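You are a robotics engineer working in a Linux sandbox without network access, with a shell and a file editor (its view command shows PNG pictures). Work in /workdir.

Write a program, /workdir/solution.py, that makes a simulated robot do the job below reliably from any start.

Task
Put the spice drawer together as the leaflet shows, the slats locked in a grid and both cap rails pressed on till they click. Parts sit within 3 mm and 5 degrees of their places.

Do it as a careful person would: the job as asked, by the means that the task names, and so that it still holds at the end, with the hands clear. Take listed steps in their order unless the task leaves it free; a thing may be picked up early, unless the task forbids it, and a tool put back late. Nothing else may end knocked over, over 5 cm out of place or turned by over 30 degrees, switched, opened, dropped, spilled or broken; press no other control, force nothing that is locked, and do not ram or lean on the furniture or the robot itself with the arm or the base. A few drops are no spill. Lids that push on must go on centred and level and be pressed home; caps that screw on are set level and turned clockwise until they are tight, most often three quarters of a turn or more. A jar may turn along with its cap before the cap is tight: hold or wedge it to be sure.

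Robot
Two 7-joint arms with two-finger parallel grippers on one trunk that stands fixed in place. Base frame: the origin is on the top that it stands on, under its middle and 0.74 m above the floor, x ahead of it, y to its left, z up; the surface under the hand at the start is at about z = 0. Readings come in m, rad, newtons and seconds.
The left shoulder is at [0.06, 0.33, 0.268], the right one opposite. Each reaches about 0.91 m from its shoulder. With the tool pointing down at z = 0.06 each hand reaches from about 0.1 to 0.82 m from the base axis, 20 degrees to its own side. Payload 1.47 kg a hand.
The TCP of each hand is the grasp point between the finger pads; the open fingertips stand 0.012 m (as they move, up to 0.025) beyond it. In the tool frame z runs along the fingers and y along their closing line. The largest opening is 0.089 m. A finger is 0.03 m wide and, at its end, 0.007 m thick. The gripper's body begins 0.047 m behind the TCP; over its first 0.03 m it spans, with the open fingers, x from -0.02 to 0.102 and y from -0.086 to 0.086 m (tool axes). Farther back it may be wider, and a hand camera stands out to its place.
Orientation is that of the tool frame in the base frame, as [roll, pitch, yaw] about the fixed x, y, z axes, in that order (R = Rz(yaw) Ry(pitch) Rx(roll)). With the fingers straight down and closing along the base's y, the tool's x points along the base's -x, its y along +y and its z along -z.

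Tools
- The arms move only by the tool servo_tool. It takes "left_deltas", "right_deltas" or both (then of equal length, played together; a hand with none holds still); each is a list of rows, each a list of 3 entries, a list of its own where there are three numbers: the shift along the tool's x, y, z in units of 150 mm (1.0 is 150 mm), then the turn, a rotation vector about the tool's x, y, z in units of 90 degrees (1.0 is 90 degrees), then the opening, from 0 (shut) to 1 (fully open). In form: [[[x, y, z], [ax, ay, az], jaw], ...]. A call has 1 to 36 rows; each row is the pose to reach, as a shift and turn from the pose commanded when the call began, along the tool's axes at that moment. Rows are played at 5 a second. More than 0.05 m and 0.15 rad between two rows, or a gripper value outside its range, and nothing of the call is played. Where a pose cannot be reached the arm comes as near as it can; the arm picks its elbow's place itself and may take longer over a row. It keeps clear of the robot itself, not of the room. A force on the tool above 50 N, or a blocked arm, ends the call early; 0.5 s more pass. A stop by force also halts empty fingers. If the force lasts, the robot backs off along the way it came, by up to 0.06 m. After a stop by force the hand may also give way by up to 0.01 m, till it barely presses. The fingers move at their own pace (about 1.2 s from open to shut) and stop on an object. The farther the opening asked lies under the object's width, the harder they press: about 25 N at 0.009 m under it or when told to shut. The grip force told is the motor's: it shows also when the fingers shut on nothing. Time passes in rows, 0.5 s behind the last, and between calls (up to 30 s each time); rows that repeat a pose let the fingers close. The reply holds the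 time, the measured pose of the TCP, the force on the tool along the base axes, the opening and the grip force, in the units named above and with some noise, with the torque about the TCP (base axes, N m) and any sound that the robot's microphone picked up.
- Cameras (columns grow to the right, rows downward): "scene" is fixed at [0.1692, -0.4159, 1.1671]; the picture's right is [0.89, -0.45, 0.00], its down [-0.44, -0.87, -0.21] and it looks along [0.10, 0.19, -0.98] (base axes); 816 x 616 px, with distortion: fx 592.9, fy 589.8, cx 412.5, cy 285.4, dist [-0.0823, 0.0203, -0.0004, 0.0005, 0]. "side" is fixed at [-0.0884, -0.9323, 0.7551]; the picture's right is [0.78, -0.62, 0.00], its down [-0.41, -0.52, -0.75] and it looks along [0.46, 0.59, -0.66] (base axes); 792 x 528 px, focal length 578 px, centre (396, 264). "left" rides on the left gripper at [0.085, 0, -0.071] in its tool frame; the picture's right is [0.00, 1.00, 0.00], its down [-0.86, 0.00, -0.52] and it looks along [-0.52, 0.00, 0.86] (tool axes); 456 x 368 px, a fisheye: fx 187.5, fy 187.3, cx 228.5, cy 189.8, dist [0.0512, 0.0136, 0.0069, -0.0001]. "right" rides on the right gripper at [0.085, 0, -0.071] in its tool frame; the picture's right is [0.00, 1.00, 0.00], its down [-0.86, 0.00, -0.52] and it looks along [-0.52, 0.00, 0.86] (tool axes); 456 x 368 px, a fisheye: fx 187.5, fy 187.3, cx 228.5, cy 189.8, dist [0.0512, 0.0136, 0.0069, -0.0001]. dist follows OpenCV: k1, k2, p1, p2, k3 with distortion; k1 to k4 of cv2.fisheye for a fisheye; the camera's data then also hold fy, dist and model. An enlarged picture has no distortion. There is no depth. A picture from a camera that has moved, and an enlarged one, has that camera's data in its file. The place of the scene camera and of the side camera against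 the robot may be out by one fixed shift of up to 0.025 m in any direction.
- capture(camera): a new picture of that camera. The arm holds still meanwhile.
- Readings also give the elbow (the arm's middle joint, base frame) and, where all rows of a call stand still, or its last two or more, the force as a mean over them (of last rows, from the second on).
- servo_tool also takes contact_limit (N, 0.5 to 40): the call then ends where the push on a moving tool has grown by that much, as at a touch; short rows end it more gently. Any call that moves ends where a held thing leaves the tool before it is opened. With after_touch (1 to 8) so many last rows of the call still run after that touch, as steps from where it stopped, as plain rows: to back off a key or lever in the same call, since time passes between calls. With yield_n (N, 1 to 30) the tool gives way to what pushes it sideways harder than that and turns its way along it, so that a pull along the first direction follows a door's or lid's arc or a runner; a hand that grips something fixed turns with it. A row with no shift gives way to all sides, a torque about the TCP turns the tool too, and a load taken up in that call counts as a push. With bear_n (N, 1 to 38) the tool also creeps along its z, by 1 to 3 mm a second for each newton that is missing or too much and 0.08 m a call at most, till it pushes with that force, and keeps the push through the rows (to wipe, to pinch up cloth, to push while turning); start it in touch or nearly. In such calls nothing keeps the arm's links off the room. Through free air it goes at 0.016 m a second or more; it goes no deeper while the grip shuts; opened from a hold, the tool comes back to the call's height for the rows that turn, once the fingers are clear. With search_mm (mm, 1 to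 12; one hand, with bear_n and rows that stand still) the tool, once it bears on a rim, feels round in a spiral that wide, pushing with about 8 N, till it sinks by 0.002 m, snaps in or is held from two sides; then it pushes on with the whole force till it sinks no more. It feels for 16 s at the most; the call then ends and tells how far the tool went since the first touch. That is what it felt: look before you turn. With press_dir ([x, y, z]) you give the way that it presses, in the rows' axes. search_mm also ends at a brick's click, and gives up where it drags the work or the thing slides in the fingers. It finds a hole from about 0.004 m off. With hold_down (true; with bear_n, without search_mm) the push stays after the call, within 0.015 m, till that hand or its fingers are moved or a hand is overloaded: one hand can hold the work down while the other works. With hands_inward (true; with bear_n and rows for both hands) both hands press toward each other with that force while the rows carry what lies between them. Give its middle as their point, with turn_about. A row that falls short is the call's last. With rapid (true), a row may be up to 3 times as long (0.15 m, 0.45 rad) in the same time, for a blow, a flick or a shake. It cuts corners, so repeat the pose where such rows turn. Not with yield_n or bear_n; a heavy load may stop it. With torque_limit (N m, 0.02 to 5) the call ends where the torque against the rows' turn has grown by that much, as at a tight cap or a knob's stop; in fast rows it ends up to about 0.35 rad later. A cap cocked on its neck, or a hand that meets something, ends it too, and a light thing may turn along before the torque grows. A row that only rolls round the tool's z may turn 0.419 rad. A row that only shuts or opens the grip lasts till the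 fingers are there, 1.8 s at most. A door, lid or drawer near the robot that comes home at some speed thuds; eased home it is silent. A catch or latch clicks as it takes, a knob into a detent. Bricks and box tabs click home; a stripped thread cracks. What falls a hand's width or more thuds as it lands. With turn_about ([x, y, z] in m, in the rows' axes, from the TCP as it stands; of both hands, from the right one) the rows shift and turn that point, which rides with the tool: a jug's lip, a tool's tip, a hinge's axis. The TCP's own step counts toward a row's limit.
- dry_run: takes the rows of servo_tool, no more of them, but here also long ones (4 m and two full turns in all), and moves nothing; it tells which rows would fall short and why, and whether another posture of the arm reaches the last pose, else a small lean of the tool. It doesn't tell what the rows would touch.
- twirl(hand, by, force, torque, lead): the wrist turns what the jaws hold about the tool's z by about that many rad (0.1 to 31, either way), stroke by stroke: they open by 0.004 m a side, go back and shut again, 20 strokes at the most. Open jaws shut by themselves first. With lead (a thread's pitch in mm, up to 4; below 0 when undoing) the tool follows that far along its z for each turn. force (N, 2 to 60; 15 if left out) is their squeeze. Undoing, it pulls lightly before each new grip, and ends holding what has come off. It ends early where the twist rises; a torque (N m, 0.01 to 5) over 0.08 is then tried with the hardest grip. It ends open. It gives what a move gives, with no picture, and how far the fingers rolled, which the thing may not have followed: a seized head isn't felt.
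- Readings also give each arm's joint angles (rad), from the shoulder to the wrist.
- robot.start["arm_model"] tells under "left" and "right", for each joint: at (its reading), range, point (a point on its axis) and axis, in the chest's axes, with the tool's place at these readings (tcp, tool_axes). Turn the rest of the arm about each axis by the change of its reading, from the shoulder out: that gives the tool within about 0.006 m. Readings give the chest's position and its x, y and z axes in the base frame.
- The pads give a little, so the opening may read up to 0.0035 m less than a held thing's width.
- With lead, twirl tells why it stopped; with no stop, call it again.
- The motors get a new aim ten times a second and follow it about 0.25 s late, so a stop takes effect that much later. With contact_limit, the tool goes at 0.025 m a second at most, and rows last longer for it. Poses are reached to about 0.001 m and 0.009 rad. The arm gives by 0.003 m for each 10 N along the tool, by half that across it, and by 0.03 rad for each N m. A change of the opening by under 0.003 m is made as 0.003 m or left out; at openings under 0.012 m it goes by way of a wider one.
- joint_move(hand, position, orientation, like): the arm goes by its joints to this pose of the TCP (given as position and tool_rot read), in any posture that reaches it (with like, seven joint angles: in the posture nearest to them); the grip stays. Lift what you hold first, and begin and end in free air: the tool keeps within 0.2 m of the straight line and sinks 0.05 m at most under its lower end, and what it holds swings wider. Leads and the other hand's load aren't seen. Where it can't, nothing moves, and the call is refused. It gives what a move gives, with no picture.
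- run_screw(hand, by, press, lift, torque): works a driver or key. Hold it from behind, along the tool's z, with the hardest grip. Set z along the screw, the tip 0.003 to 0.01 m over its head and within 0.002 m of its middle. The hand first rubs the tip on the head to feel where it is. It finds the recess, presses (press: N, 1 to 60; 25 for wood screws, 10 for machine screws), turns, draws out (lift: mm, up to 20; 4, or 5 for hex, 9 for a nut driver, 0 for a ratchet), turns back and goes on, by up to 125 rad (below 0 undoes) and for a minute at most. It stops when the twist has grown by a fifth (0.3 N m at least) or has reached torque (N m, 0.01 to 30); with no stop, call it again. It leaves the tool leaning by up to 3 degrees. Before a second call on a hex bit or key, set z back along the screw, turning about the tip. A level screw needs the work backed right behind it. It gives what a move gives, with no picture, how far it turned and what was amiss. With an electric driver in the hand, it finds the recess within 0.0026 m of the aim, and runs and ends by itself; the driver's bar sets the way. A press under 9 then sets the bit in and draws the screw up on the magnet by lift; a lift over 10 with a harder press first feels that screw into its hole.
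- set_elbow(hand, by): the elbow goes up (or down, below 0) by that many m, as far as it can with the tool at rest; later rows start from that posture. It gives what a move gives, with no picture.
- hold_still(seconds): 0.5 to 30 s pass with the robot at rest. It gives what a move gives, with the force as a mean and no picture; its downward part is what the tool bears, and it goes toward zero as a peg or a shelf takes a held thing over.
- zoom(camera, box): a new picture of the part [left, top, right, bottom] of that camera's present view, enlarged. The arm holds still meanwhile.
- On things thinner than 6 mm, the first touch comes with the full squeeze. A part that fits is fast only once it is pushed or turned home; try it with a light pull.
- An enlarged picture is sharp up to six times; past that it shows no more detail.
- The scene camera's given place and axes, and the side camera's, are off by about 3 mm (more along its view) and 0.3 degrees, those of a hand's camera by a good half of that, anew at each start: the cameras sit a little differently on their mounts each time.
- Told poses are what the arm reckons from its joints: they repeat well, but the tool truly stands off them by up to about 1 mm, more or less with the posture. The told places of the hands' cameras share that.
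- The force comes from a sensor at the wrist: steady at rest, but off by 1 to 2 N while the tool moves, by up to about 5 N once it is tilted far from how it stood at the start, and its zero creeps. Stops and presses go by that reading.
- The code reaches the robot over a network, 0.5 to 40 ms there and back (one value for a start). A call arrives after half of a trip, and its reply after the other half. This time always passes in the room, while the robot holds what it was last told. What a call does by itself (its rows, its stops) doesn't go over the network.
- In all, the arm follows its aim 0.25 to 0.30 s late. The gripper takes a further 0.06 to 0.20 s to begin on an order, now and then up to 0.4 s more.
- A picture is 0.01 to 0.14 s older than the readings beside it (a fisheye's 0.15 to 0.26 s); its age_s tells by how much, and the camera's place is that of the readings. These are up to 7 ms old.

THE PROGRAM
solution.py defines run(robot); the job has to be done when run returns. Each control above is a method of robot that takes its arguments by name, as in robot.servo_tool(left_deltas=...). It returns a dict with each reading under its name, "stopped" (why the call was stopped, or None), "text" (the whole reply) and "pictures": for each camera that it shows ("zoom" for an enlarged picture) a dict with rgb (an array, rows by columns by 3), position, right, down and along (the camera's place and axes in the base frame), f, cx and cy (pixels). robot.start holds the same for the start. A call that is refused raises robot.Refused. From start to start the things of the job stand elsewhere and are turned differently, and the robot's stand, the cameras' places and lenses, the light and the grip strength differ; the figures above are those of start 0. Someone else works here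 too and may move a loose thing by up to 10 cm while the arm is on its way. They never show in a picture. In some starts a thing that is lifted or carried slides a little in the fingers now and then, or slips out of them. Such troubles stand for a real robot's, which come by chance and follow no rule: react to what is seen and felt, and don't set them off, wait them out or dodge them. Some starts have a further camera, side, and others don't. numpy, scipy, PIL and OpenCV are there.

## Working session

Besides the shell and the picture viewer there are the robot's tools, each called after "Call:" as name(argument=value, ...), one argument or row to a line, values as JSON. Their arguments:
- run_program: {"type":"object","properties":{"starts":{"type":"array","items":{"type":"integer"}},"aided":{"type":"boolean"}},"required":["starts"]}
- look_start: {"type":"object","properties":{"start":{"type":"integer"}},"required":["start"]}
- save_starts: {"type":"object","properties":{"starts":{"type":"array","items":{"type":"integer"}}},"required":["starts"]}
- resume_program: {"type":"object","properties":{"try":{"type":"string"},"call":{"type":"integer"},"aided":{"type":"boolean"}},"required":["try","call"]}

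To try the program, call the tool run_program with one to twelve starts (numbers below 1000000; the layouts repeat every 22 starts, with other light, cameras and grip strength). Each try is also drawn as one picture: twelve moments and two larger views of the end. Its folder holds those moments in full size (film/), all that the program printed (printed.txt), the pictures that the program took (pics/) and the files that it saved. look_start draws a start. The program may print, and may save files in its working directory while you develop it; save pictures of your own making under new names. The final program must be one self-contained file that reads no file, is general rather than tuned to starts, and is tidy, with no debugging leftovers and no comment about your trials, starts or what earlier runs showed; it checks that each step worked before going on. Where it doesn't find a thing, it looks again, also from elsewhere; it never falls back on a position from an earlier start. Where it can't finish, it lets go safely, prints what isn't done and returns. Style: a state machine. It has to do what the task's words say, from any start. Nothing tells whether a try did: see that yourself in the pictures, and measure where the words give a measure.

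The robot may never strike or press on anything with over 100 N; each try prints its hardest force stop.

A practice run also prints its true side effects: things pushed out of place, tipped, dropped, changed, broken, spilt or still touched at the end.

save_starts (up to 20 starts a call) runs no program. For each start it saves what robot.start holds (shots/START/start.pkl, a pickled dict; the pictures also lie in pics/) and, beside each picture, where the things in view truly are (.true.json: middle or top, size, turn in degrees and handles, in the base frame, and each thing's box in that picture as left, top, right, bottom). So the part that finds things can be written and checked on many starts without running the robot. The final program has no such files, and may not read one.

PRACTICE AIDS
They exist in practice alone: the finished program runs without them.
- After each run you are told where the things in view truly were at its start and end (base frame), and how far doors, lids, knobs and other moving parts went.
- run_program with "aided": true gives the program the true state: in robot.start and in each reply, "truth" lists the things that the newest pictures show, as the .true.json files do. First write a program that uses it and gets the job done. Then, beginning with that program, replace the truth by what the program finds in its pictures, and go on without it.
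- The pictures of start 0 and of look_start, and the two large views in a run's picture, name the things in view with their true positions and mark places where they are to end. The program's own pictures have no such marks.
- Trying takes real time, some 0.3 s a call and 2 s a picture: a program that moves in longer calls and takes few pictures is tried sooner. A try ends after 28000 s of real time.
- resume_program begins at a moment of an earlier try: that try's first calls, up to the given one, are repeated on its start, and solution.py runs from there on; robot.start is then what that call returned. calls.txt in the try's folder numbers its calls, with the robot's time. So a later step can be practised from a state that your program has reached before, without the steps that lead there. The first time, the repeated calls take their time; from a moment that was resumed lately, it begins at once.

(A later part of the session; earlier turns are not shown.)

View /workdir/v/a.png

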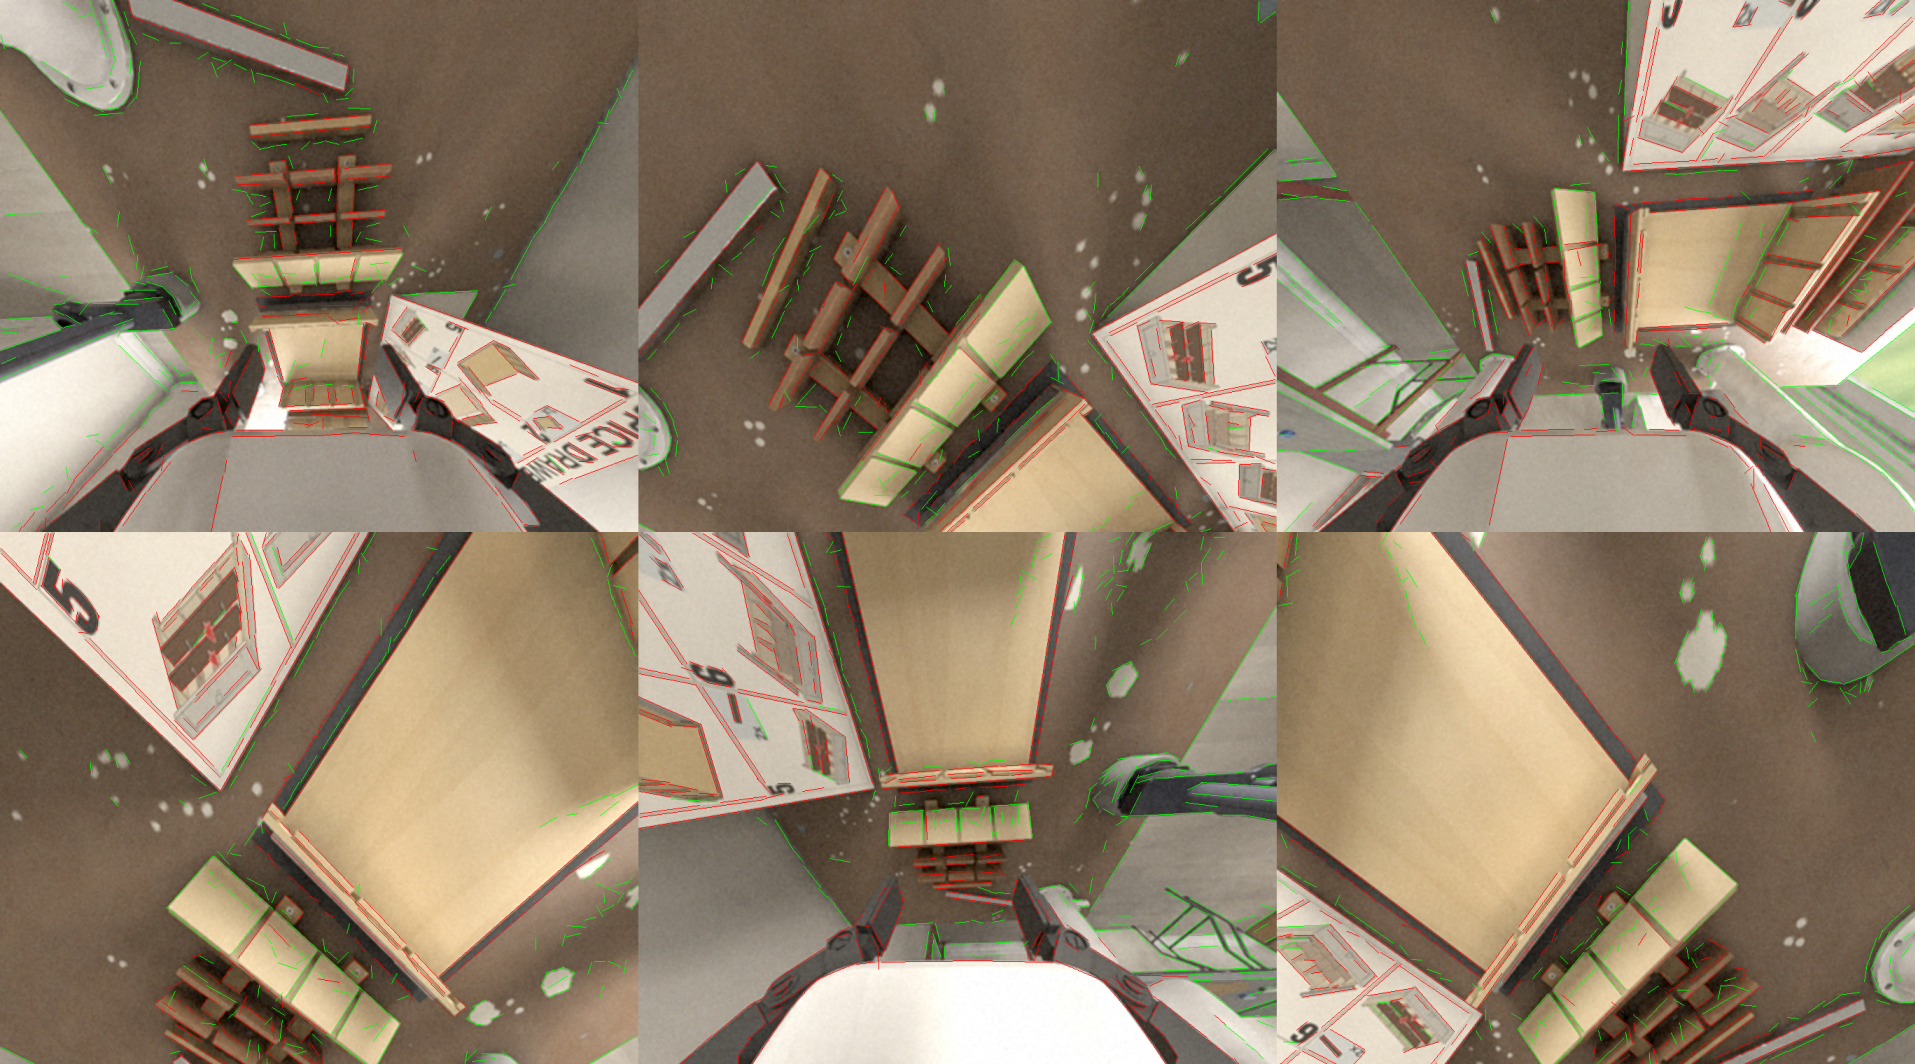

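```bash
cd /workdir && wc -l src/*.py && cat src/a_geometry.py src/b_shapes.py
```

```text
  200 src/a_geometry.py
   99 src/b_shapes.py
  227 src/c_vision.py
  195 src/d_search.py
  214 src/e_arm.py
   40 src/f_grasps.py
  603 src/g_job.py
 1578 total
"""Assembles the spice drawer: back, front, three short slats, two long slats, two cap rails.

Things are found by fitting their edge models to the hands' pictures. Lengths are in metres
unless a name or a docstring says mm; a pose is a 4 x 4 matrix in the base frame.
"""
import itertools
from collections import Counter
from contextlib import suppress
from enum import Enum, auto
from functools import cache, cached_property
from typing import NamedTuple

import cv2
import numpy as np
from scipy.spatial.transform import Rotation

MM = 0.001
PI = np.pi


# ---------------------------------------------------------------- poses and boxes

def pose_of(position=(0, 0, 0), turn=(0, 0, 0)):
    """The pose at a position, turned by a rotation vector."""
    pose = np.eye(4)
    pose[:3, :3] = Rotation.from_rotvec(turn).as_matrix()
    pose[:3, 3] = position
    return pose


def inverse(pose):
    return np.linalg.inv(pose)


def apply(pose, points):
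    return np.asarray(points, float) @ pose[:3, :3].T + pose[:3, 3]


def transport(pose):
    """How a small shift and turn in a pose's own axes read in the axes that it is given in."""
    turn = pose[:3, :3]
    return np.block([[turn, np.cross(pose[:3, 3], turn.T).T], [np.zeros((3, 3)), turn]])


def step_between(a, b):
    """The shift and the turn, in a's axes, that take pose a to pose b."""
    return np.concatenate([(inverse(a) @ b)[:3, 3], turn_between(a, b)])


def raised(pose, height):
    return pose_of((0, 0, height)) @ pose


def turn_between(a, b):
    """The rotation vector, in a's axes, that turns pose a into pose b."""
    return Rotation.from_matrix(a[:3, :3].T @ b[:3, :3]).as_rotvec()


def angle_between(a, b):
    return np.linalg.norm(turn_between(a, b))


def distance(a, b):
    return np.linalg.norm(a[:3, 3] - b[:3, 3])


def blend(a, b, share):
    pose = a @ pose_of(turn=share * turn_between(a, b))
    pose[:3, 3] += share * (b[:3, 3] - a[:3, 3])
    return pose


def heading(pose):
    return np.arctan2(pose[1, 0], pose[0, 0])


def levelled(pose):
    return pose_of(pose[:3, 3], (0, 0, heading(pose)))


def unit(vectors):
    return vectors / np.maximum(np.linalg.norm(vectors, axis=-1, keepdims=True), 1e-12)


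def box(x, y, z):
    """A box from its three ranges in mm."""
    return np.sort(np.array([x, y, z], float), axis=1).T * MM


class Solid:
    """Boxes placed in the base frame: their middles, axes (as columns) and half sizes."""

    def __init__(self, *placed):
        middles, axes, halves = [np.zeros((0, 3))], [np.zeros((0, 3, 3))], [np.zeros((0, 3))]
        for pose, boxes in placed:
            middles.append(apply(pose, boxes.mean(axis=1)))
            axes.append(np.broadcast_to(pose[:3, :3], (len(boxes), 3, 3)))
            halves.append((boxes[:, 1] - boxes[:, 0]) / 2)
        self.middles, self.axes, self.halves = map(np.concatenate, (middles, axes, halves))

    def first_hit(self, origin, rays):
        """For each ray, the multiple of it at which it enters the solid, and that face's number."""
        towards = self.middles - origin
        clear = (towards ** 2).sum(axis=1) - (self.halves ** 2).sum(axis=1)
        ray, hit = np.nonzero(unit(rays) @ towards.T > np.where(clear > 0, np.sqrt(abs(clear)), -np.inf))
        way = (rays @ self.axes)[hit, ray].T + 1e-12
        centre = np.einsum("ni,nij->jn", towards, self.axes)[:, hit] / way
        span = self.halves.T[:, hit] / np.abs(way)
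        enter, leave = (centre - span).max(axis=0), (centre + span).min(axis=0)
        order = np.nonzero((enter < leave) & (leave > 0))[0]
        order = order[np.argsort(-enter[order])]
        nearest, faces = np.full(len(rays), np.inf), np.full(len(rays), -1)
        nearest[ray[order]] = enter[order]
        faces[ray[order]] = 3 * hit[order] + (centre - span)[:, order].argmax(axis=0)
        return nearest, faces

    def gap(self, other):
        """The least gap to another solid by separating axes; below zero where they overlap."""
        between = other.middles[None] - self.middles[:, None]
        reach = np.linalg.norm(self.halves, axis=1)[:, None] + np.linalg.norm(other.halves, axis=1)
        i, j = np.nonzero(np.linalg.norm(between, axis=2) < reach + 0.05)
        if len(i) == 0:
            return 0.05
        a, b = self.axes[i].transpose(0, 2, 1), other.axes[j].transpose(0, 2, 1)
        normals = np.concatenate([a, b, np.cross(a[:, :, None], b[:, None]).reshape(-1, 9, 3)], 1)
        usable = np.linalg.norm(normals, axis=2) > 1e-3
        normals = unit(normals)
        gaps = (np.abs(normals @ between[i, j, :, None])
                - np.abs(normals @ self.axes[i]) @ self.halves[i, :, None]
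                - np.abs(normals @ other.axes[j]) @ other.halves[j, :, None])[..., 0]
        return min(0.05, np.where(usable, gaps, -np.inf).max(axis=1).min())


def solid_of(things, *more):
    return Solid(*[thing.placed for thing in things], *more)


class Shape:
    """A rigid shape made of boxes, with points along its edges.

    x runs along its length, z up from its foot. core is the box whose long edges anchor a
    search; bulk holds boxes that take room but show no useful edges. It is gripped by its core
    or its other handles: from its top best lead mm from the middle, from other sides best aside
    mm from it, which leaves room for a second hand. roll is its lean when it stands.
    """

    def __init__(self, name, boxes, core, bulk=(), spacing=4, roll=0.0, lead=0, aside=70, handles=()):
        self.name, self.core, self.roll = name, core, roll
        self.lead, self.aside, self.handles = lead * MM, aside * MM, [core, *handles]
        self.boxes = np.array([*boxes, *bulk])
        self.low, self.high = self.boxes[:, 0].min(axis=0), self.boxes[:, 1].max(axis=0)
        self.middle = (self.low + self.high) / 2
        self.corners = np.array([corner for low, high in self.boxes
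                                 for corner in itertools.product(*zip(low, high))])
        found = [self._edge(low, high, axis, sides, spacing * MM)
                 for low, high in boxes for axis in range(3)
                 for sides in itertools.product((-1, 1), repeat=2)]
        self.points, self.tangents, self.outward, self.convex = map(np.concatenate, zip(*found))

    def _edge(self, low, high, axis, sides, spacing):
        """Points on one edge of a box, where the shape as a whole has a corner."""
        length = high[axis] - low[axis]
        count = max(2, round(length / spacing)) if length > 3.5 * MM else 0
        across = np.delete(np.eye(3), axis, axis=0)
        points = np.tile(np.where(np.array(sides) @ across > 0, high, low), (count, 1))
        points[:, axis] = low[axis] + length * (np.arange(count) + 0.5) / max(count, 1)
        quadrants = np.array([(1, 1), (1, -1), (-1, 1), (-1, -1)]) @ across
        probes = (points[:, None] + 0.2 * MM * quadrants)[:, :, None]
        filled = ((probes > self.boxes[:, 0]) & (probes < self.boxes[:, 1])).all(axis=3).any(axis=2)
        outward = np.sign(-(filled @ quadrants))
        keep = filled.sum(axis=1) % 2 == 1
        return (points[keep], np.tile(np.eye(3)[axis], (keep.sum(), 1)), outward[keep],
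                filled.sum(axis=1)[keep] == 1)


class Thing:
    """A shape at a pose."""

    def __init__(self, shape, pose):
        self.shape, self.pose = shape, pose

    @property
    def middle(self):
        return apply(self.pose, self.shape.middle)

    @property
    def placed(self):
        return self.pose, self.shape.boxes



class Obstacle(NamedTuple):
    """Boxes that take room and hide things, but that are not looked for."""
    pose: np.ndarray
    boxes: np.ndarray
    shape = None

    @property
    def placed(self):
        return self.pose, self.boxes

# ---------------------------------------------------------------- the kit and the gripper (mm)

PANEL_AT = 105.0
SHORT_AT = (-67.5, 0.0, 67.5)
LONG_AT = (33.5, -33.5)
WALL_AT = 138.0
FLOOR_TOP, PANEL_TOP, WALL_TOP, RAIL_FOOT = 8.0, 78.0, 90.0, 79.0
LEAD_IN = 1.3


def between_slots(ends, slots, widen=0.0):
    """The ranges that are left between two ends by slots, each given as (middle, width)."""
    cuts = [middle + side * (width / 2 + widen) for middle, width in slots for side in (-1, 1)]
    cuts = sorted(cuts + list(ends))
    return list(zip(cuts[::2], cuts[1::2]))


def slotted(half_length, slots, y, root, mouth):
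    """A strip from height root to height mouth, cut by slots that widen at the mouth."""
    ends, neck = (-half_length, half_length), mouth - 3 * np.sign(mouth - root)
    return ([box(x, y, (root, neck)) for x in between_slots(ends, slots)]
            + [box(x, y, (neck, mouth)) for x in between_slots(ends, slots, LEAD_IN)])


def frame_shape():
    grooves = [(side * PANEL_AT, 13) for side in (-1, 1)] + [(x, 7) for x in LONG_AT]
    boxes = [box((-120, 120), (-144, 144), (2, FLOOR_TOP))]
    mat_and_runners = [box((-135, 135), (-165, 165), (0, 2))]
    for side in (-1, 1):
        boxes += [box((-120, 120), (137 * side, 144 * side), (FLOOR_TOP, WALL_TOP))]
        boxes += slotted(120, grooves, (132 * side, 137 * side), FLOOR_TOP, WALL_TOP)
        mat_and_runners += [box((-112, 112), (144 * side, 150 * side), (25, 60))]
    return Shape("frame", boxes, box((-120, 120), (-144, 144), (2, WALL_TOP)), mat_and_runners, 7)


def rack_shape(low, high):
    """The two combs that hold a part upright, in the part's axes; low and high are its faces."""
    pieces = [((low - 21, high + 21), (-5, 0)), ((low - 21, low - 0.5), (0, 18)),
              ((high + 0.5, high + 21), (0, 18))]
    boxes = [box((38 * side, 62 * side), y, z) for side in (-1, 1) for y, z in pieces]
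    return Shape("rack", boxes, boxes[0])


SHORT_SLOTS = [(y, 7) for y in SHORT_AT]
PANEL = [box((-136, 136), (-6, 2), (0, 70))] + slotted(136, SHORT_SLOTS, (2, 6), 0, 70)
FACE = box((-155, 155), (-34, -18), (0, 100))
KNOB = box((-13, 13), (-50, -34), (37, 63))

FRAME = frame_shape()
BACK = Shape("back panel", PANEL, box((-136, 136), (-6, 6), (0, 70)))
FRONT = Shape("front", PANEL + [FACE, box((-110, 110), (-18, -6), (0, 64))], FACE, [KNOB], aside=0,
              handles=[box((-136, 136), (-18, 6), (0, 70)), KNOB])
SHORT = Shape("short slat", [box((-101.5, 101.5), (-3, 3), (0, 27))]
              + slotted(101.5, [(x, 7) for x in LONG_AT], (-3, 3), 27, 54),
              box((-101.5, 101.5), (-3, 3), (0, 54)))
LONG = Shape("long slat", [box((-136, 136), (-3, 3), (27, 54))]
             + slotted(136, SHORT_SLOTS, (-3, 3), 27, 0), box((-136, 136), (-3, 3), (0, 54)),
             lead=35)
RAIL = Shape("cap rail", [box((-120, 120), (-9, 9), (11, 14))]
             + [box((-120, 120), (6.2 * side, 9 * side), (0, 11)) for side in (-1, 1)],
             box((-120, 120), (-9, 9), (0, 14)), lead=10)
BAR = box((-80, 80), (-4, 4), (0, 21))
BATTEN = Shape("batten", [BAR], BAR)
RACKS = {BACK: rack_shape(-6, 6), FRONT: rack_shape(-34, 6), SHORT: rack_shape(-3, 3),
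         LONG: rack_shape(-3, 3)}
SHEET = box((-210, 210), (-1, 1), (0, 297))
LEAFLET = Shape("leaflet", [SHEET], SHEET, [box((-208, 208), (3, 40), (30, 240))], 6, roll=-0.51)
TABLE = np.array([box((-500, 1200), (-1200, 1200), (-100, 0))])
PILLAR = np.array([box((-65, 65), (-65, 65), (0, 380))])
UPPER_ARM = np.array([box((-55, 55), (-125, 125), (200, 340)), box((-200, 65), (-90, 90), (340, 680))])

FULL_OPENING = 0.089
CAMERA = np.array([[0, -0.855, -0.519, 0.085], [1, 0, 0, 0], [0, -0.519, 0.855, -0.071], [0, 0, 0, 1]])


def tip_reach(opening):
    """How far the fingertips stand beyond the TCP at an opening."""
    return np.interp(opening / MM, (0, 27, 55, 72, 89), (25, 24, 20.5, 17, 11.5)) * MM


def finger_boxes(opening):
    half, tip = opening / MM / 2, tip_reach(opening) / MM
    knuckle = 55 + 0.75 * half
    return np.array([piece for side in (-1, 1) for piece in (
        box((-15.5, 15.5), (side * half, side * (half + 7)), (tip - 9, tip)),
        box((-15.5, 15.5), (side * half, side * (half + 13)), (tip - 40, tip - 9)),
        box((-15, 15), (side * (half + 3), side * (half + 24)), (tip - 72, tip - 38)),
        box((-9, 9), (side * (half + 10), side * knuckle), (tip - 100, tip - 54)))])


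PALM = np.array([box((-26, 26), (-53, 53), (-100, -47)), box((-38, 38), (-53, 53), (-190, -100))])
HOUSING = np.array([box((26, 111), (-17, 17), (-130, -66)), box((-65, -26), (-20, 20), (-125, -80)),
                    box((-60, 60), (-60, 60), (-300, -190))])


def hand_boxes(opening):
    return np.concatenate([finger_boxes(opening), PALM, HOUSING])
```

```bash
cd /workdir && cat src/c_vision.py src/d_search.py
```

```text
# ---------------------------------------------------------------- pictures and edge fitting

EDGE_CONTRAST = 0.02
DARK = 30


def spread_of(shift_mm, turn):
    return np.concatenate([np.broadcast_to(shift_mm, 3) * MM, np.broadcast_to(turn, 3)])


class View:
    """An enlarged picture of a hand's camera; it follows that camera's calibration."""

    def __init__(self, picture, arm):
        self.arm = arm
        self.told = np.eye(4)
        self.told[:3] = np.column_stack([picture[k] for k in ("right", "down", "along", "position")])
        self.told[:3, :3] = Rotation.from_matrix(self.told[:3, :3]).as_matrix()
        self.focal, self.centre = float(picture["f"]), np.array([picture["cx"], picture["cy"]]) - 0.5
        self.image = picture["rgb"].astype(np.float32)
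        self.size = np.array(self.image.shape[1::-1])
        self.gripper = arm.pose, np.concatenate([finger_boxes(arm.width), PALM])

    @property
    def pose(self):
        return self.told @ self.arm.mount

    def project(self, points):
        """Pixels and depths of points of the base frame."""
        pose = self.pose
        local = (points - pose[:3, 3]) @ pose[:3, :3]
        depth = np.maximum(local[..., 2], 1e-3)
        return self.centre + self.focal * local[..., :2] / depth[..., None], depth

    def rays(self, pixels):
        """The rays through pixels, of depth one."""
        flat = (pixels - self.centre) / self.focal
        return np.concatenate([flat, np.ones_like(flat[..., :1])], axis=-1) @ self.pose[:3, :3].T

    def inside(self, pixels, margin=4):
        return ((pixels > margin) & (pixels < self.size - 1 - margin)).all(axis=-1)

    def visible(self, thing, others):
        """Indices of the thing's edge points that this view shows."""
        shape, eye = thing.shape, self.pose[:3, 3]
        points = apply(thing.pose, shape.points + 0.25 * MM * shape.outward)
        rays = points - eye
        sideways = np.abs((unit(rays) * (shape.tangents @ thing.pose[:3, :3].T)).sum(axis=1)) < 0.95
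        chosen = np.nonzero(self.inside(self.project(points)[0]) & sideways)[0]
        chosen = chosen[Solid(thing.placed).first_hit(eye, rays[chosen])[0] > 1]
        hit = solid_of(others, self.gripper).first_hit(eye, rays[chosen])[0]
        return chosen[hit > 1 - 2 * MM / np.linalg.norm(rays[chosen], axis=1)]

    @cached_property
    def segments(self):
        """The picture's straight edges, as pairs of pixels."""
        grey = np.clip(112 * np.log(1 + self.image / DARK).mean(axis=2), 0, 255).astype(np.uint8)
        found = cv2.createLineSegmentDetector(cv2.LSD_REFINE_STD, 0.8, 0.6, 1.0).detect(grey)[0]
        found = np.zeros((0, 2, 2)) if found is None else found.reshape(-1, 2, 2).astype(float)
        return found[np.linalg.norm(found[:, 1] - found[:, 0], axis=1) > 7]

    def edges_near(self, pixels, along, stretch, reach, count=4):
        """Offsets (px, along the normal) and strengths (0 to 1) of the edges near each pixel."""
        normal = along[:, ::-1] * (-1, 1)
        steps = np.arange(-reach - 3, reach + 4)
        sweep = np.linspace(-0.5, 0.5, 7)[:, None] * (stretch[:, None] * along)[:, None]
        grid = pixels[:, None, None] + steps[:, None, None] * normal[:, None, None] + sweep[:, None]
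        grid = grid.reshape(len(pixels), -1, 2).astype(np.float32)
        strip = cv2.remap(self.image, grid, None, cv2.INTER_LINEAR, borderMode=cv2.BORDER_REPLICATE)
        strip = strip.reshape(len(pixels), len(steps), -1, 3).mean(axis=2)
        slope = (2 * (strip[:, 3:-1] - strip[:, 1:-3]) + strip[:, 4:] - strip[:, :-4]) / 8
        slope = np.sqrt((slope ** 2).mean(axis=2))
        before, here, after = slope[:, :-2], slope[:, 1:-1], slope[:, 2:]
        peak = (here >= before) & (here > after)
        offset = steps[3:-3] + 0.5 * (before - after) / np.minimum(before - 2 * here + after, -1e-9)
        faint = EDGE_CONTRAST * (strip[:, 3:-3].mean(axis=2) + DARK)
        strength = np.where(peak, here ** 2 / (here ** 2 + faint ** 2), 0)
        best = np.argsort(-strength * (1 - 0.3 * np.abs(steps[3:-3]) / reach), axis=1)[:, :count]
        return (np.take_along_axis(np.where(peak, offset, 0), best, 1),
                np.take_along_axis(strength, best, 1))


class Match:
    """A thing's visible edge points, each with the edges that the views show near it.

    Offsets are in metres at the point's depth. A step is a shift and a turn of the thing in its
    own axes, about the pivot; slopes tells how a step moves each point across its edge.
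    """

    def __init__(self, thing, views, others, spread, pivot):
        shape, turn = thing.shape, thing.pose[:3, :3]
        rows = [(np.zeros((0, 6)), np.zeros((0, 4)), np.zeros((0, 4)), np.zeros(0),
                 np.zeros(0, int), np.zeros(0, int))]
        for number, view in enumerate(views):
            index = view.visible(thing, others)
            if len(index) == 0:
                continue
            points = apply(thing.pose, shape.points[index])
            pixels, depth = view.project(points)
            ahead = view.project(points + 3 * MM * shape.tangents[index] @ turn.T)[0] - pixels
            along, pixel_size = unit(ahead), depth / view.focal
            normal = along[:, ::-1] * (-1, 1)
            lean = -((pixels - view.centre) * normal).sum(axis=1) / view.focal
            across = np.column_stack([normal, lean]) @ view.pose[:3, :3].T @ turn
            slopes = np.hstack([across, np.cross(shape.points[index] - pivot, across)])
            reach = (2.5 * np.linalg.norm(slopes * spread, axis=1) + MM) / pixel_size
            stretch = np.clip(np.linalg.norm(ahead, axis=1), 4, 14)
            offsets, strengths = view.edges_near(pixels, along, stretch,
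                                                 int(np.clip(reach.max(), 4, 90)))
            rows.append((slopes, offsets * pixel_size[:, None], strengths,
                         np.hypot(0.3 * MM, 0.6 * pixel_size), index, np.full(len(index), number)))
        (self.slopes, self.offsets, self.strengths, self.blur, self.index,
         self.view) = map(np.concatenate, zip(*rows))
        self.crosswise = shape.tangents[self.index, 0] == 0

    def agreement(self, step, slack):
        """How well each point meets each of its edges after a step."""
        miss = self.offsets - (self.slopes @ step)[:, None]
        return self.strengths * np.exp(-0.5 * miss ** 2 / (self.blur ** 2 + slack ** 2)[:, None])

    def best_of(self, steps, slack, spread):
        """The step, of many, that a sample of the points agrees with best."""
        stride = 1 + len(self.blur) // 500
        moves = (steps @ self.slopes[::stride].T).astype(np.float32)
        blur = (2 * (self.blur[::stride] ** 2 + slack ** 2)).astype(np.float32)
        agreement = np.zeros_like(moves)
        for offsets, strengths in zip(*(a[::stride].T.astype(np.float32)
                                        for a in (self.offsets, self.strengths))):
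            np.maximum(agreement, strengths / (1 + (offsets - moves) ** 2 / blur / 2) ** 2, out=agreement)
        return steps[np.argmax(stride * agreement.sum(axis=1) - 0.5 * ((steps / spread) ** 2).sum(axis=1))]

    def pull(self, step, slack):
        """Each point's wanted offset and its weight, for a least squares step."""
        agreement = self.agreement(step, slack)
        best = agreement.argmax(axis=1)[:, None]
        weight = np.take_along_axis(agreement, best, 1)[:, 0] / (self.blur ** 2 + slack ** 2)
        return np.take_along_axis(self.offsets, best, 1)[:, 0], weight


class Fit:
    """The pose of a thing that agrees best with the views, within a spread about its pose.

    spread holds the doubt in the shift along and the turn about the thing's own axes. support
    is the share of its visible edges that the views show; doubt is what is left of the spread.
    """

    def __init__(self, thing, views, others, spread, slack=0.0, pivot=None):
        spread = np.asarray(spread, float)
        pivot = thing.shape.middle if pivot is None else pivot
        self.pose, self.support, self.end_support, self.seen = thing.pose, 0.0, 0.0, 0
        self.doubt, self.cov, taken = spread, np.diag(spread ** 2), np.zeros(6)
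        for narrowing in (1.0, 0.3, 0.0):
            self.match = Match(Thing(thing.shape, self.pose), views, others, narrowing * spread, pivot)
            if len(self.match.blur) < 10:
                return
            step = self._search(spread, taken, slack) if narrowing == 1 else np.zeros(6)
            step = self._polish(step, spread, taken, slack)
            taken += step
            self.pose = self.pose @ pose_of(pivot + step[:3], step[3:]) @ pose_of(-pivot)
        agreement = self.match.agreement(step, slack).max(axis=1)
        ends = agreement[self.match.crosswise]
        self.support, self.seen = agreement.mean(), len(agreement)
        self.end_support = ends.sum() / max(len(ends), 4)

    @property
    def good(self):
        return self.support > 0.42 and self.end_support > 0.3

    @property
    def sure(self):
        return self.support > 0.57 and self.end_support > 0.48

    @property
    def evidence(self):
        return self.seen * (self.support - 0.35)

    def _search(self, spread, taken, slack):
        """A step found by ever closer random trials and by scans along each axis."""
        match, random, step = self.match, np.random.default_rng(0), np.zeros(6)
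        size = np.median(np.linalg.norm(match.slopes * spread, axis=1))
        for scale, count in ((1.2, 600), (0.4, 200), (0.15, 100)):
            trials = np.vstack([step, step + scale * spread * random.normal(size=(count, 6))])
            step = match.best_of(trials, np.hypot(slack, 0.15 * scale * size), spread)
        step = self._polish(step, spread, taken, np.hypot(slack, 0.1 * size))
        for axis in range(6):
            trials = np.tile(step, (62, 1))
            trials[1:, axis] = np.linspace(-2.5, 2.5, 61) * spread[axis]
            step = match.best_of(trials, np.hypot(slack, 0.04 * size), spread)
        return step

    def _polish(self, step, spread, taken, slack):
        slopes = self.match.slopes
        for _ in range(6):
            wanted, weight = self.match.pull(step, slack)
            weighted = 0.2 * slopes.T * weight
            stiffness = weighted @ slopes + np.diag(spread ** -2.0)
            step = np.linalg.solve(stiffness, weighted @ wanted - taken / spread ** 2)
        self.cov = np.linalg.inv(stiffness)
        self.doubt = np.sqrt(np.diag(self.cov))
        return step



def calibrate(frame, views, others):
    """Finds how the cameras sit on the hands, and the frame's pose, from views all round it."""
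    arms = list(dict.fromkeys(view.arm for view in views))
    pivot, wobble = frame.shape.middle, np.diag(spread_of(0.3, 0.001) ** 2)
    prior = np.concatenate([spread_of((5, 5, 0.3), (0.001, 0.001, 0.02))]
                           + [spread_of((1.5, 1.5, 3), 0.003)] * len(arms)) ** -2.0
    for spread in (spread_of(3, 0.006), spread_of(1, 0.003)):
        middle = frame.pose @ pose_of(pivot)
        stiffness = np.diag(prior)
        pull = -prior * np.concatenate([(0, 0, frame.pose[2, 3], 0, 0, 0)]
                                       + [step_between(np.eye(4), arm.mount) for arm in arms])
        for view in views:
            fit = Fit(frame, [view], others, spread)
            lever, first = transport(inverse(middle) @ view.pose), 6 + 6 * arms.index(view.arm)
            slopes = np.eye(6, len(prior))
            slopes[:, first:first + 6] = -lever
            weighted = slopes.T @ np.linalg.inv(fit.cov + lever @ wobble @ lever.T)
            stiffness += weighted @ slopes
            pull += weighted @ step_between(middle, fit.pose @ pose_of(pivot))
        steps = [pose_of(*step) for step in np.linalg.solve(stiffness, pull).reshape(-1, 2, 3)]
        frame.pose = levelled(middle @ steps[0] @ pose_of(-pivot))
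        for arm, step in zip(arms, steps[1:]):
            arm.mount = arm.mount @ step


# ---------------------------------------------------------------- finding things

TURN_BINS = 16
CHANCE = 0.15
WORKSPACE = np.array([(0.02, -0.8), (0.72, 0.55)])


def within_reach(points, margin=0.0):
    return ((points[..., :2] > WORKSPACE[0] + margin) & (points[..., :2] < WORKSPACE[1] - margin)).all(axis=-1)


class Sketch:
    """The straight edges of a view that neither the known things nor their print account for."""

    def __init__(self, view, known):
        self.view, self.pose = view, view.pose.astype(np.float32)
        starts, ways = view.segments[:, 0], view.segments[:, 1] - view.segments[:, 0]
        probes = starts[:, None] + np.linspace(0.15, 0.85, 4)[:, None] * ways[:, None]
        aside = 2.5 * unit(ways)[:, None, ::-1] * (-1, 1)
        rays = view.rays(np.array([probes - aside, probes, probes + aside])).reshape(-1, 3)
        printed = [thing for thing in known if thing.shape is LEAFLET]
        solid = Solid(view.gripper, *[thing.placed for thing in printed + known])
        faces = solid.first_hit(view.pose[:3, 3], rays)[1].reshape(3, len(starts), 4)
        busy = 3 * (len(view.gripper[1]) + len(printed) * len(LEAFLET.boxes))
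        taken = (faces != faces[1]).any(axis=0) | ((faces[1] >= 0) & (faces[1] < busy))
        self.free = taken.mean(axis=1) < 0.7
        self.nearness = np.zeros((TURN_BINS, *view.image.shape[:2]), np.uint8)
        turns = np.floor(np.arctan2(ways[:, 1], ways[:, 0]) * TURN_BINS / PI - 0.5).astype(int)
        for number, layer in enumerate(self.nearness):
            chosen = view.segments[self.free & ((number - turns) % TURN_BINS < 2)]
            for level, thickness in ((110, 4), (255, 2)):
                cv2.polylines(layer, list(np.round(16 * chosen).astype(np.int32)), False, level,
                              thickness, cv2.LINE_8, 4)

    def evidence(self, points, tangents):
        """How much this sketch speaks for (above 0) or against an edge at each point."""
        view, turn = self.view, self.pose[:3, :3]
        local = turn.T @ (points - self.pose[:3, 3]).reshape(-1, 3).T
        u, v = local[:2] / np.maximum(local[2], 1e-3)
        column, row = (view.focal * w + float(c + 0.5) for w, c in zip((u, v), view.centre))
        inside = np.nonzero((column > 2) & (column < view.size[0] - 2)
                            & (row > 2) & (row < view.size[1] - 2))[0]
        way = turn.T @ np.broadcast_to(tangents, points.shape).reshape(-1, 3)[inside].T
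        angle = np.arctan2(way[1] - v[inside] * way[2], way[0] - u[inside] * way[2])
        result = np.zeros(len(u), np.float32)
        result[inside] = self.nearness[np.floor(angle * TURN_BINS / PI).astype(int) % TURN_BINS,
                                       row[inside].astype(int), column[inside].astype(int)] / 255 - CHANCE
        return result.reshape(points.shape[:-1])


def lines_in_space(sketches, sloping):
    """The edges that several sketches agree on, best first: (ends, sketch's and segment's number)."""
    rises = np.arange(-0.45, 0.46, 0.025) if sloping else np.zeros(1)
    height, rise = (grid.ravel() for grid in np.meshgrid(np.arange(0, 0.125, 0.003), rises))
    shares, found = np.linspace(0.05, 0.95, 6, dtype=np.float32)[:, None], []
    for number, sketch in enumerate(sketches):
        eye, rays = sketch.pose[:3, 3], sketch.view.rays(sketch.view.segments)
        rays = rays / np.maximum(-rays[..., 2:], 1e-3)
        flat = eye + rays * (eye[2] - 0.04)
        lengths = np.linalg.norm(flat[:, 1] - flat[:, 0], axis=1)
        chosen = np.nonzero(sketch.free & (lengths > (0.04 if sloping else 0.025))
                            & within_reach(flat.mean(axis=1)))[0]
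        for batch in np.array_split(chosen, 1 + len(chosen) * len(height) // 10000):
            levels = height[:, None] + rise[:, None] * lengths[batch, None, None] * (-0.5, 0.5)
            ends = (eye + rays[batch, None] * (eye[2] - levels[..., None])).astype(np.float32)
            ways = ends[:, :, 1:] - ends[:, :, :1]
            points = ends[:, :, :1] + shares * ways
            scores = sum(other.evidence(points, ways) for other in sketches if other is not sketch)
            scores = np.where(levels.min(axis=2) > -0.003, scores.mean(axis=2), 0)
            for k, score, level, end in zip(batch, scores, levels, ends):
                for _ in range(2):
                    best = np.argmax(score)
                    if score[best] > 0.7:
                        found.append((score[best] * lengths[k], end[best].astype(float), number, k))
                    score[np.abs(level - level[best]).max(axis=1) < 0.012] = 0
    return [entry[1:] for entry in sorted(found, key=lambda entry: -entry[0])]


def distinct(lines):
    """The lines without those that lie along an earlier one."""
    kept = np.zeros((0, 2, 3))
    for ends in lines:
        offsets = ends - kept.mean(axis=1)[:, None]
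        aside = np.linalg.norm(np.cross(offsets, unit(kept[:, 1:] - kept[:, :1])), axis=2)
        if not ((aside.max(axis=1) < 0.002) & (np.linalg.norm(offsets.mean(axis=1), axis=1) < 0.08)).any():
            kept = np.concatenate([kept, ends[None]])
    return kept


def rough_scores(shape, index, poses, sketches):
    """For each pose, how well the sketches bear out some of the shape's edge points."""
    poses, scores = poses.astype(np.float32), np.zeros(len(poses))
    own, turns = shape.points[index].astype(np.float32), poses[:, :3, :3].transpose(0, 2, 1)
    points, tangents = own @ turns + poses[:, None, :3, 3], shape.tangents[index].astype(np.float32) @ turns
    outward = shape.outward[index].T.astype(np.float32)
    for sketch in sketches:
        near = np.nonzero(sketch.view.inside(sketch.view.project(poses[:, :3, 3])[0], -100))[0]
        eyes = np.einsum("nij,nj->ni", turns[near], sketch.pose[:3, 3] - poses[near, :3, 3])
        fronts = sum((eyes[:, None, k] - own[:, k]) * outward[k] > 0 for k in range(3))
        facing = fronts > np.where(shape.convex[index], 0, 1)
        scores[near] += (sketch.evidence(points[near], tangents[near]) * facing).sum(axis=1)
    return scores


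def candidates(shape, lines, sketches, any_way_up):
    """Poses, the likeliest first, at which a long edge of the shape's core lies on a line."""
    rolls = np.arange(0, 2 * PI, PI / 45) if any_way_up else [shape.roll]
    edges = np.array([pose_of(turn=(0, 0, flip)) @ pose_of(turn=(roll, 0, 0)) @ pose_of((0, -y, -z))
                      for flip in (0, PI) for roll in rolls
                      for y in shape.core[:, 1] for z in shape.core[:, 2]])
    section = np.unique(shape.corners[:, 1:], axis=0)
    waist = np.nonzero((shape.tangents[:, 0] == 1) & (np.abs(shape.points[:, 0] - 0.016) < 0.007))[0]
    starts, spares = [np.zeros((0, 4, 4))], []
    for start, end in lines:
        way, spare = unit(end - start), np.ptp(shape.core[:, 0]) + 0.01 - np.linalg.norm(end - start)
        poses = (pose_of((start + end) / 2, (0, 0, np.arctan2(way[1], way[0])))
                 @ pose_of(turn=(0, -np.arcsin(way[2]), 0)) @ edges)
        feet = (poses[:, 2, 1:3] @ section.T).min(axis=1) + poses[:, 2, 3]
        starts.append(poses[(feet > -0.006) & (any_way_up | (feet < 0.012)) & (spare > 0)])
        if len(starts[-1]) > 16:
            starts[-1] = starts[-1][np.argsort(-rough_scores(shape, waist, starts[-1], sketches))[:8]]
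        spares += [spare / 2] * len(starts[-1])
    starts = np.concatenate(starts)
    slid = [best_slide(shape, starts[k], spares[k], sketches)
            for k in np.argsort(-rough_scores(shape, waist, starts, sketches))[:80]]
    return [pose for _, pose in sorted(slid, key=lambda entry: -entry[0]) if within_reach(pose[:3, 3])]


def best_slide(shape, pose, span, sketches):
    """The best rough score of a pose as it is slid lengthwise, and that pose."""
    slides = np.linspace(-span, span, 1 + int(span / 0.002))
    poses = pose + slides[:, None, None] * np.outer(pose[:, 0], (0, 0, 0, 1))
    scores = rough_scores(shape, np.random.default_rng(0).permutation(len(shape.points))[:120],
                          poses, sketches)
    return scores.max(), poses[scores.argmax()]


def believable(fit, shape, known):
    """Whether the views bear a thing out, and it neither floats nor sticks in something firm."""
    solid, table = Solid((fit.pose, shape.boxes)), (np.eye(4), TABLE)
    firm = [thing for thing in known if thing.shape is shape or thing.shape not in (*RACKS.values(), RAIL)]
    return (fit.good and fit.seen > 60 and solid.gap(solid_of(firm, (raised(table[0], -0.003), TABLE))) > -0.004
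            and solid.gap(solid_of(known, table)) < (0.005 if shape in (RAIL, BATTEN) else 0.012))


def look_alikes(shape, pose):
    """The other poses in which a part has the same outline."""
    middle = pose_of(shape.core.mean(axis=0))
    return [pose @ middle @ pose_of(turn=(roll, 0, 0)) @ pose_of(turn=(0, 0, flip)) @ inverse(middle)
            for roll in np.arange(0, 2 * PI, PI / 2 if shape is RAIL else PI)
            for flip in ((0, PI) if shape in (BACK, FRONT) else (0,))][1:]


def best_fit(shape, poses, sketches, known, before):
    """The most believable fit of a shape that starts from one of the poses, or None."""
    views, tried, fits = [sketch.view for sketch in sketches], [], []
    spread = spread_of(2.5, (0.015, 0.01, 0.01) if before is None else (0.05, 0.02, 0.01))
    for pose in poses:
        if any((np.abs(step_between(old, pose)) < (0.02, 0.004, 0.004, 0.1, 0.04, 0.04)).all()
               for old in tried):
            continue
        tried.append(pose)
        fit = Fit(Thing(shape, pose), views, known, spread)
        if fit.support > 0.33 and not fit.sure:
            slid = best_slide(shape, fit.pose, shape.high[0], sketches)[1]
            fit = max(fit, Fit(Thing(shape, slid), views, known, spread), key=lambda fit: fit.evidence)
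        rivals = [Fit(Thing(shape, pose), views, known, spread_of(1.5, (0.04, 0.006, 0.006)))
                  for pose in (look_alikes(shape, fit.pose) if fit.good and before is not None else ())]
        fits += [fit for fit in [fit] + rivals if believable(fit, shape, known)]
        if len(tried) == 12 or any(fit.sure for fit in fits):
            break
    return max(fits, default=None, key=lambda fit: (1 + 0.2 * fit.sure) * fit.evidence
               * (1 if before is None else 1 - 0.02 * angle_between(before, fit.pose)))


def find(shapes, views, known, before=None, hints=()):
    """Those of the shapes that the views show beside the known things, the plainest first.

    They are taken to stand upright, unless they may have fallen from a pose before; that pose
    then decides between look-alikes where the views cannot. hints are poses to be tried first.
    """
    sketches, wanted, found = [Sketch(view, known) for view in views], list(shapes), []
    lines = lines_in_space(sketches, before is not None)
    for doubtful in (False, True)[len(shapes) == 1:]:
        for shape in list(wanted):
            free = distinct([ends for ends, number, k in lines if sketches[number].free[k]][:600])
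            poses = [*hints, *candidates(shape, free, sketches, before is not None)]
            fit = best_fit(shape, poses, sketches, known + found, before)
            if fit and (fit.sure or doubtful):
                wanted.remove(shape)
                found.append(Thing(shape, raised(fit.pose, max(0, -apply(fit.pose, shape.corners)[:, 2].min()))))
                sketches = [Sketch(view, known + found) for view in views if wanted]
    return found
```

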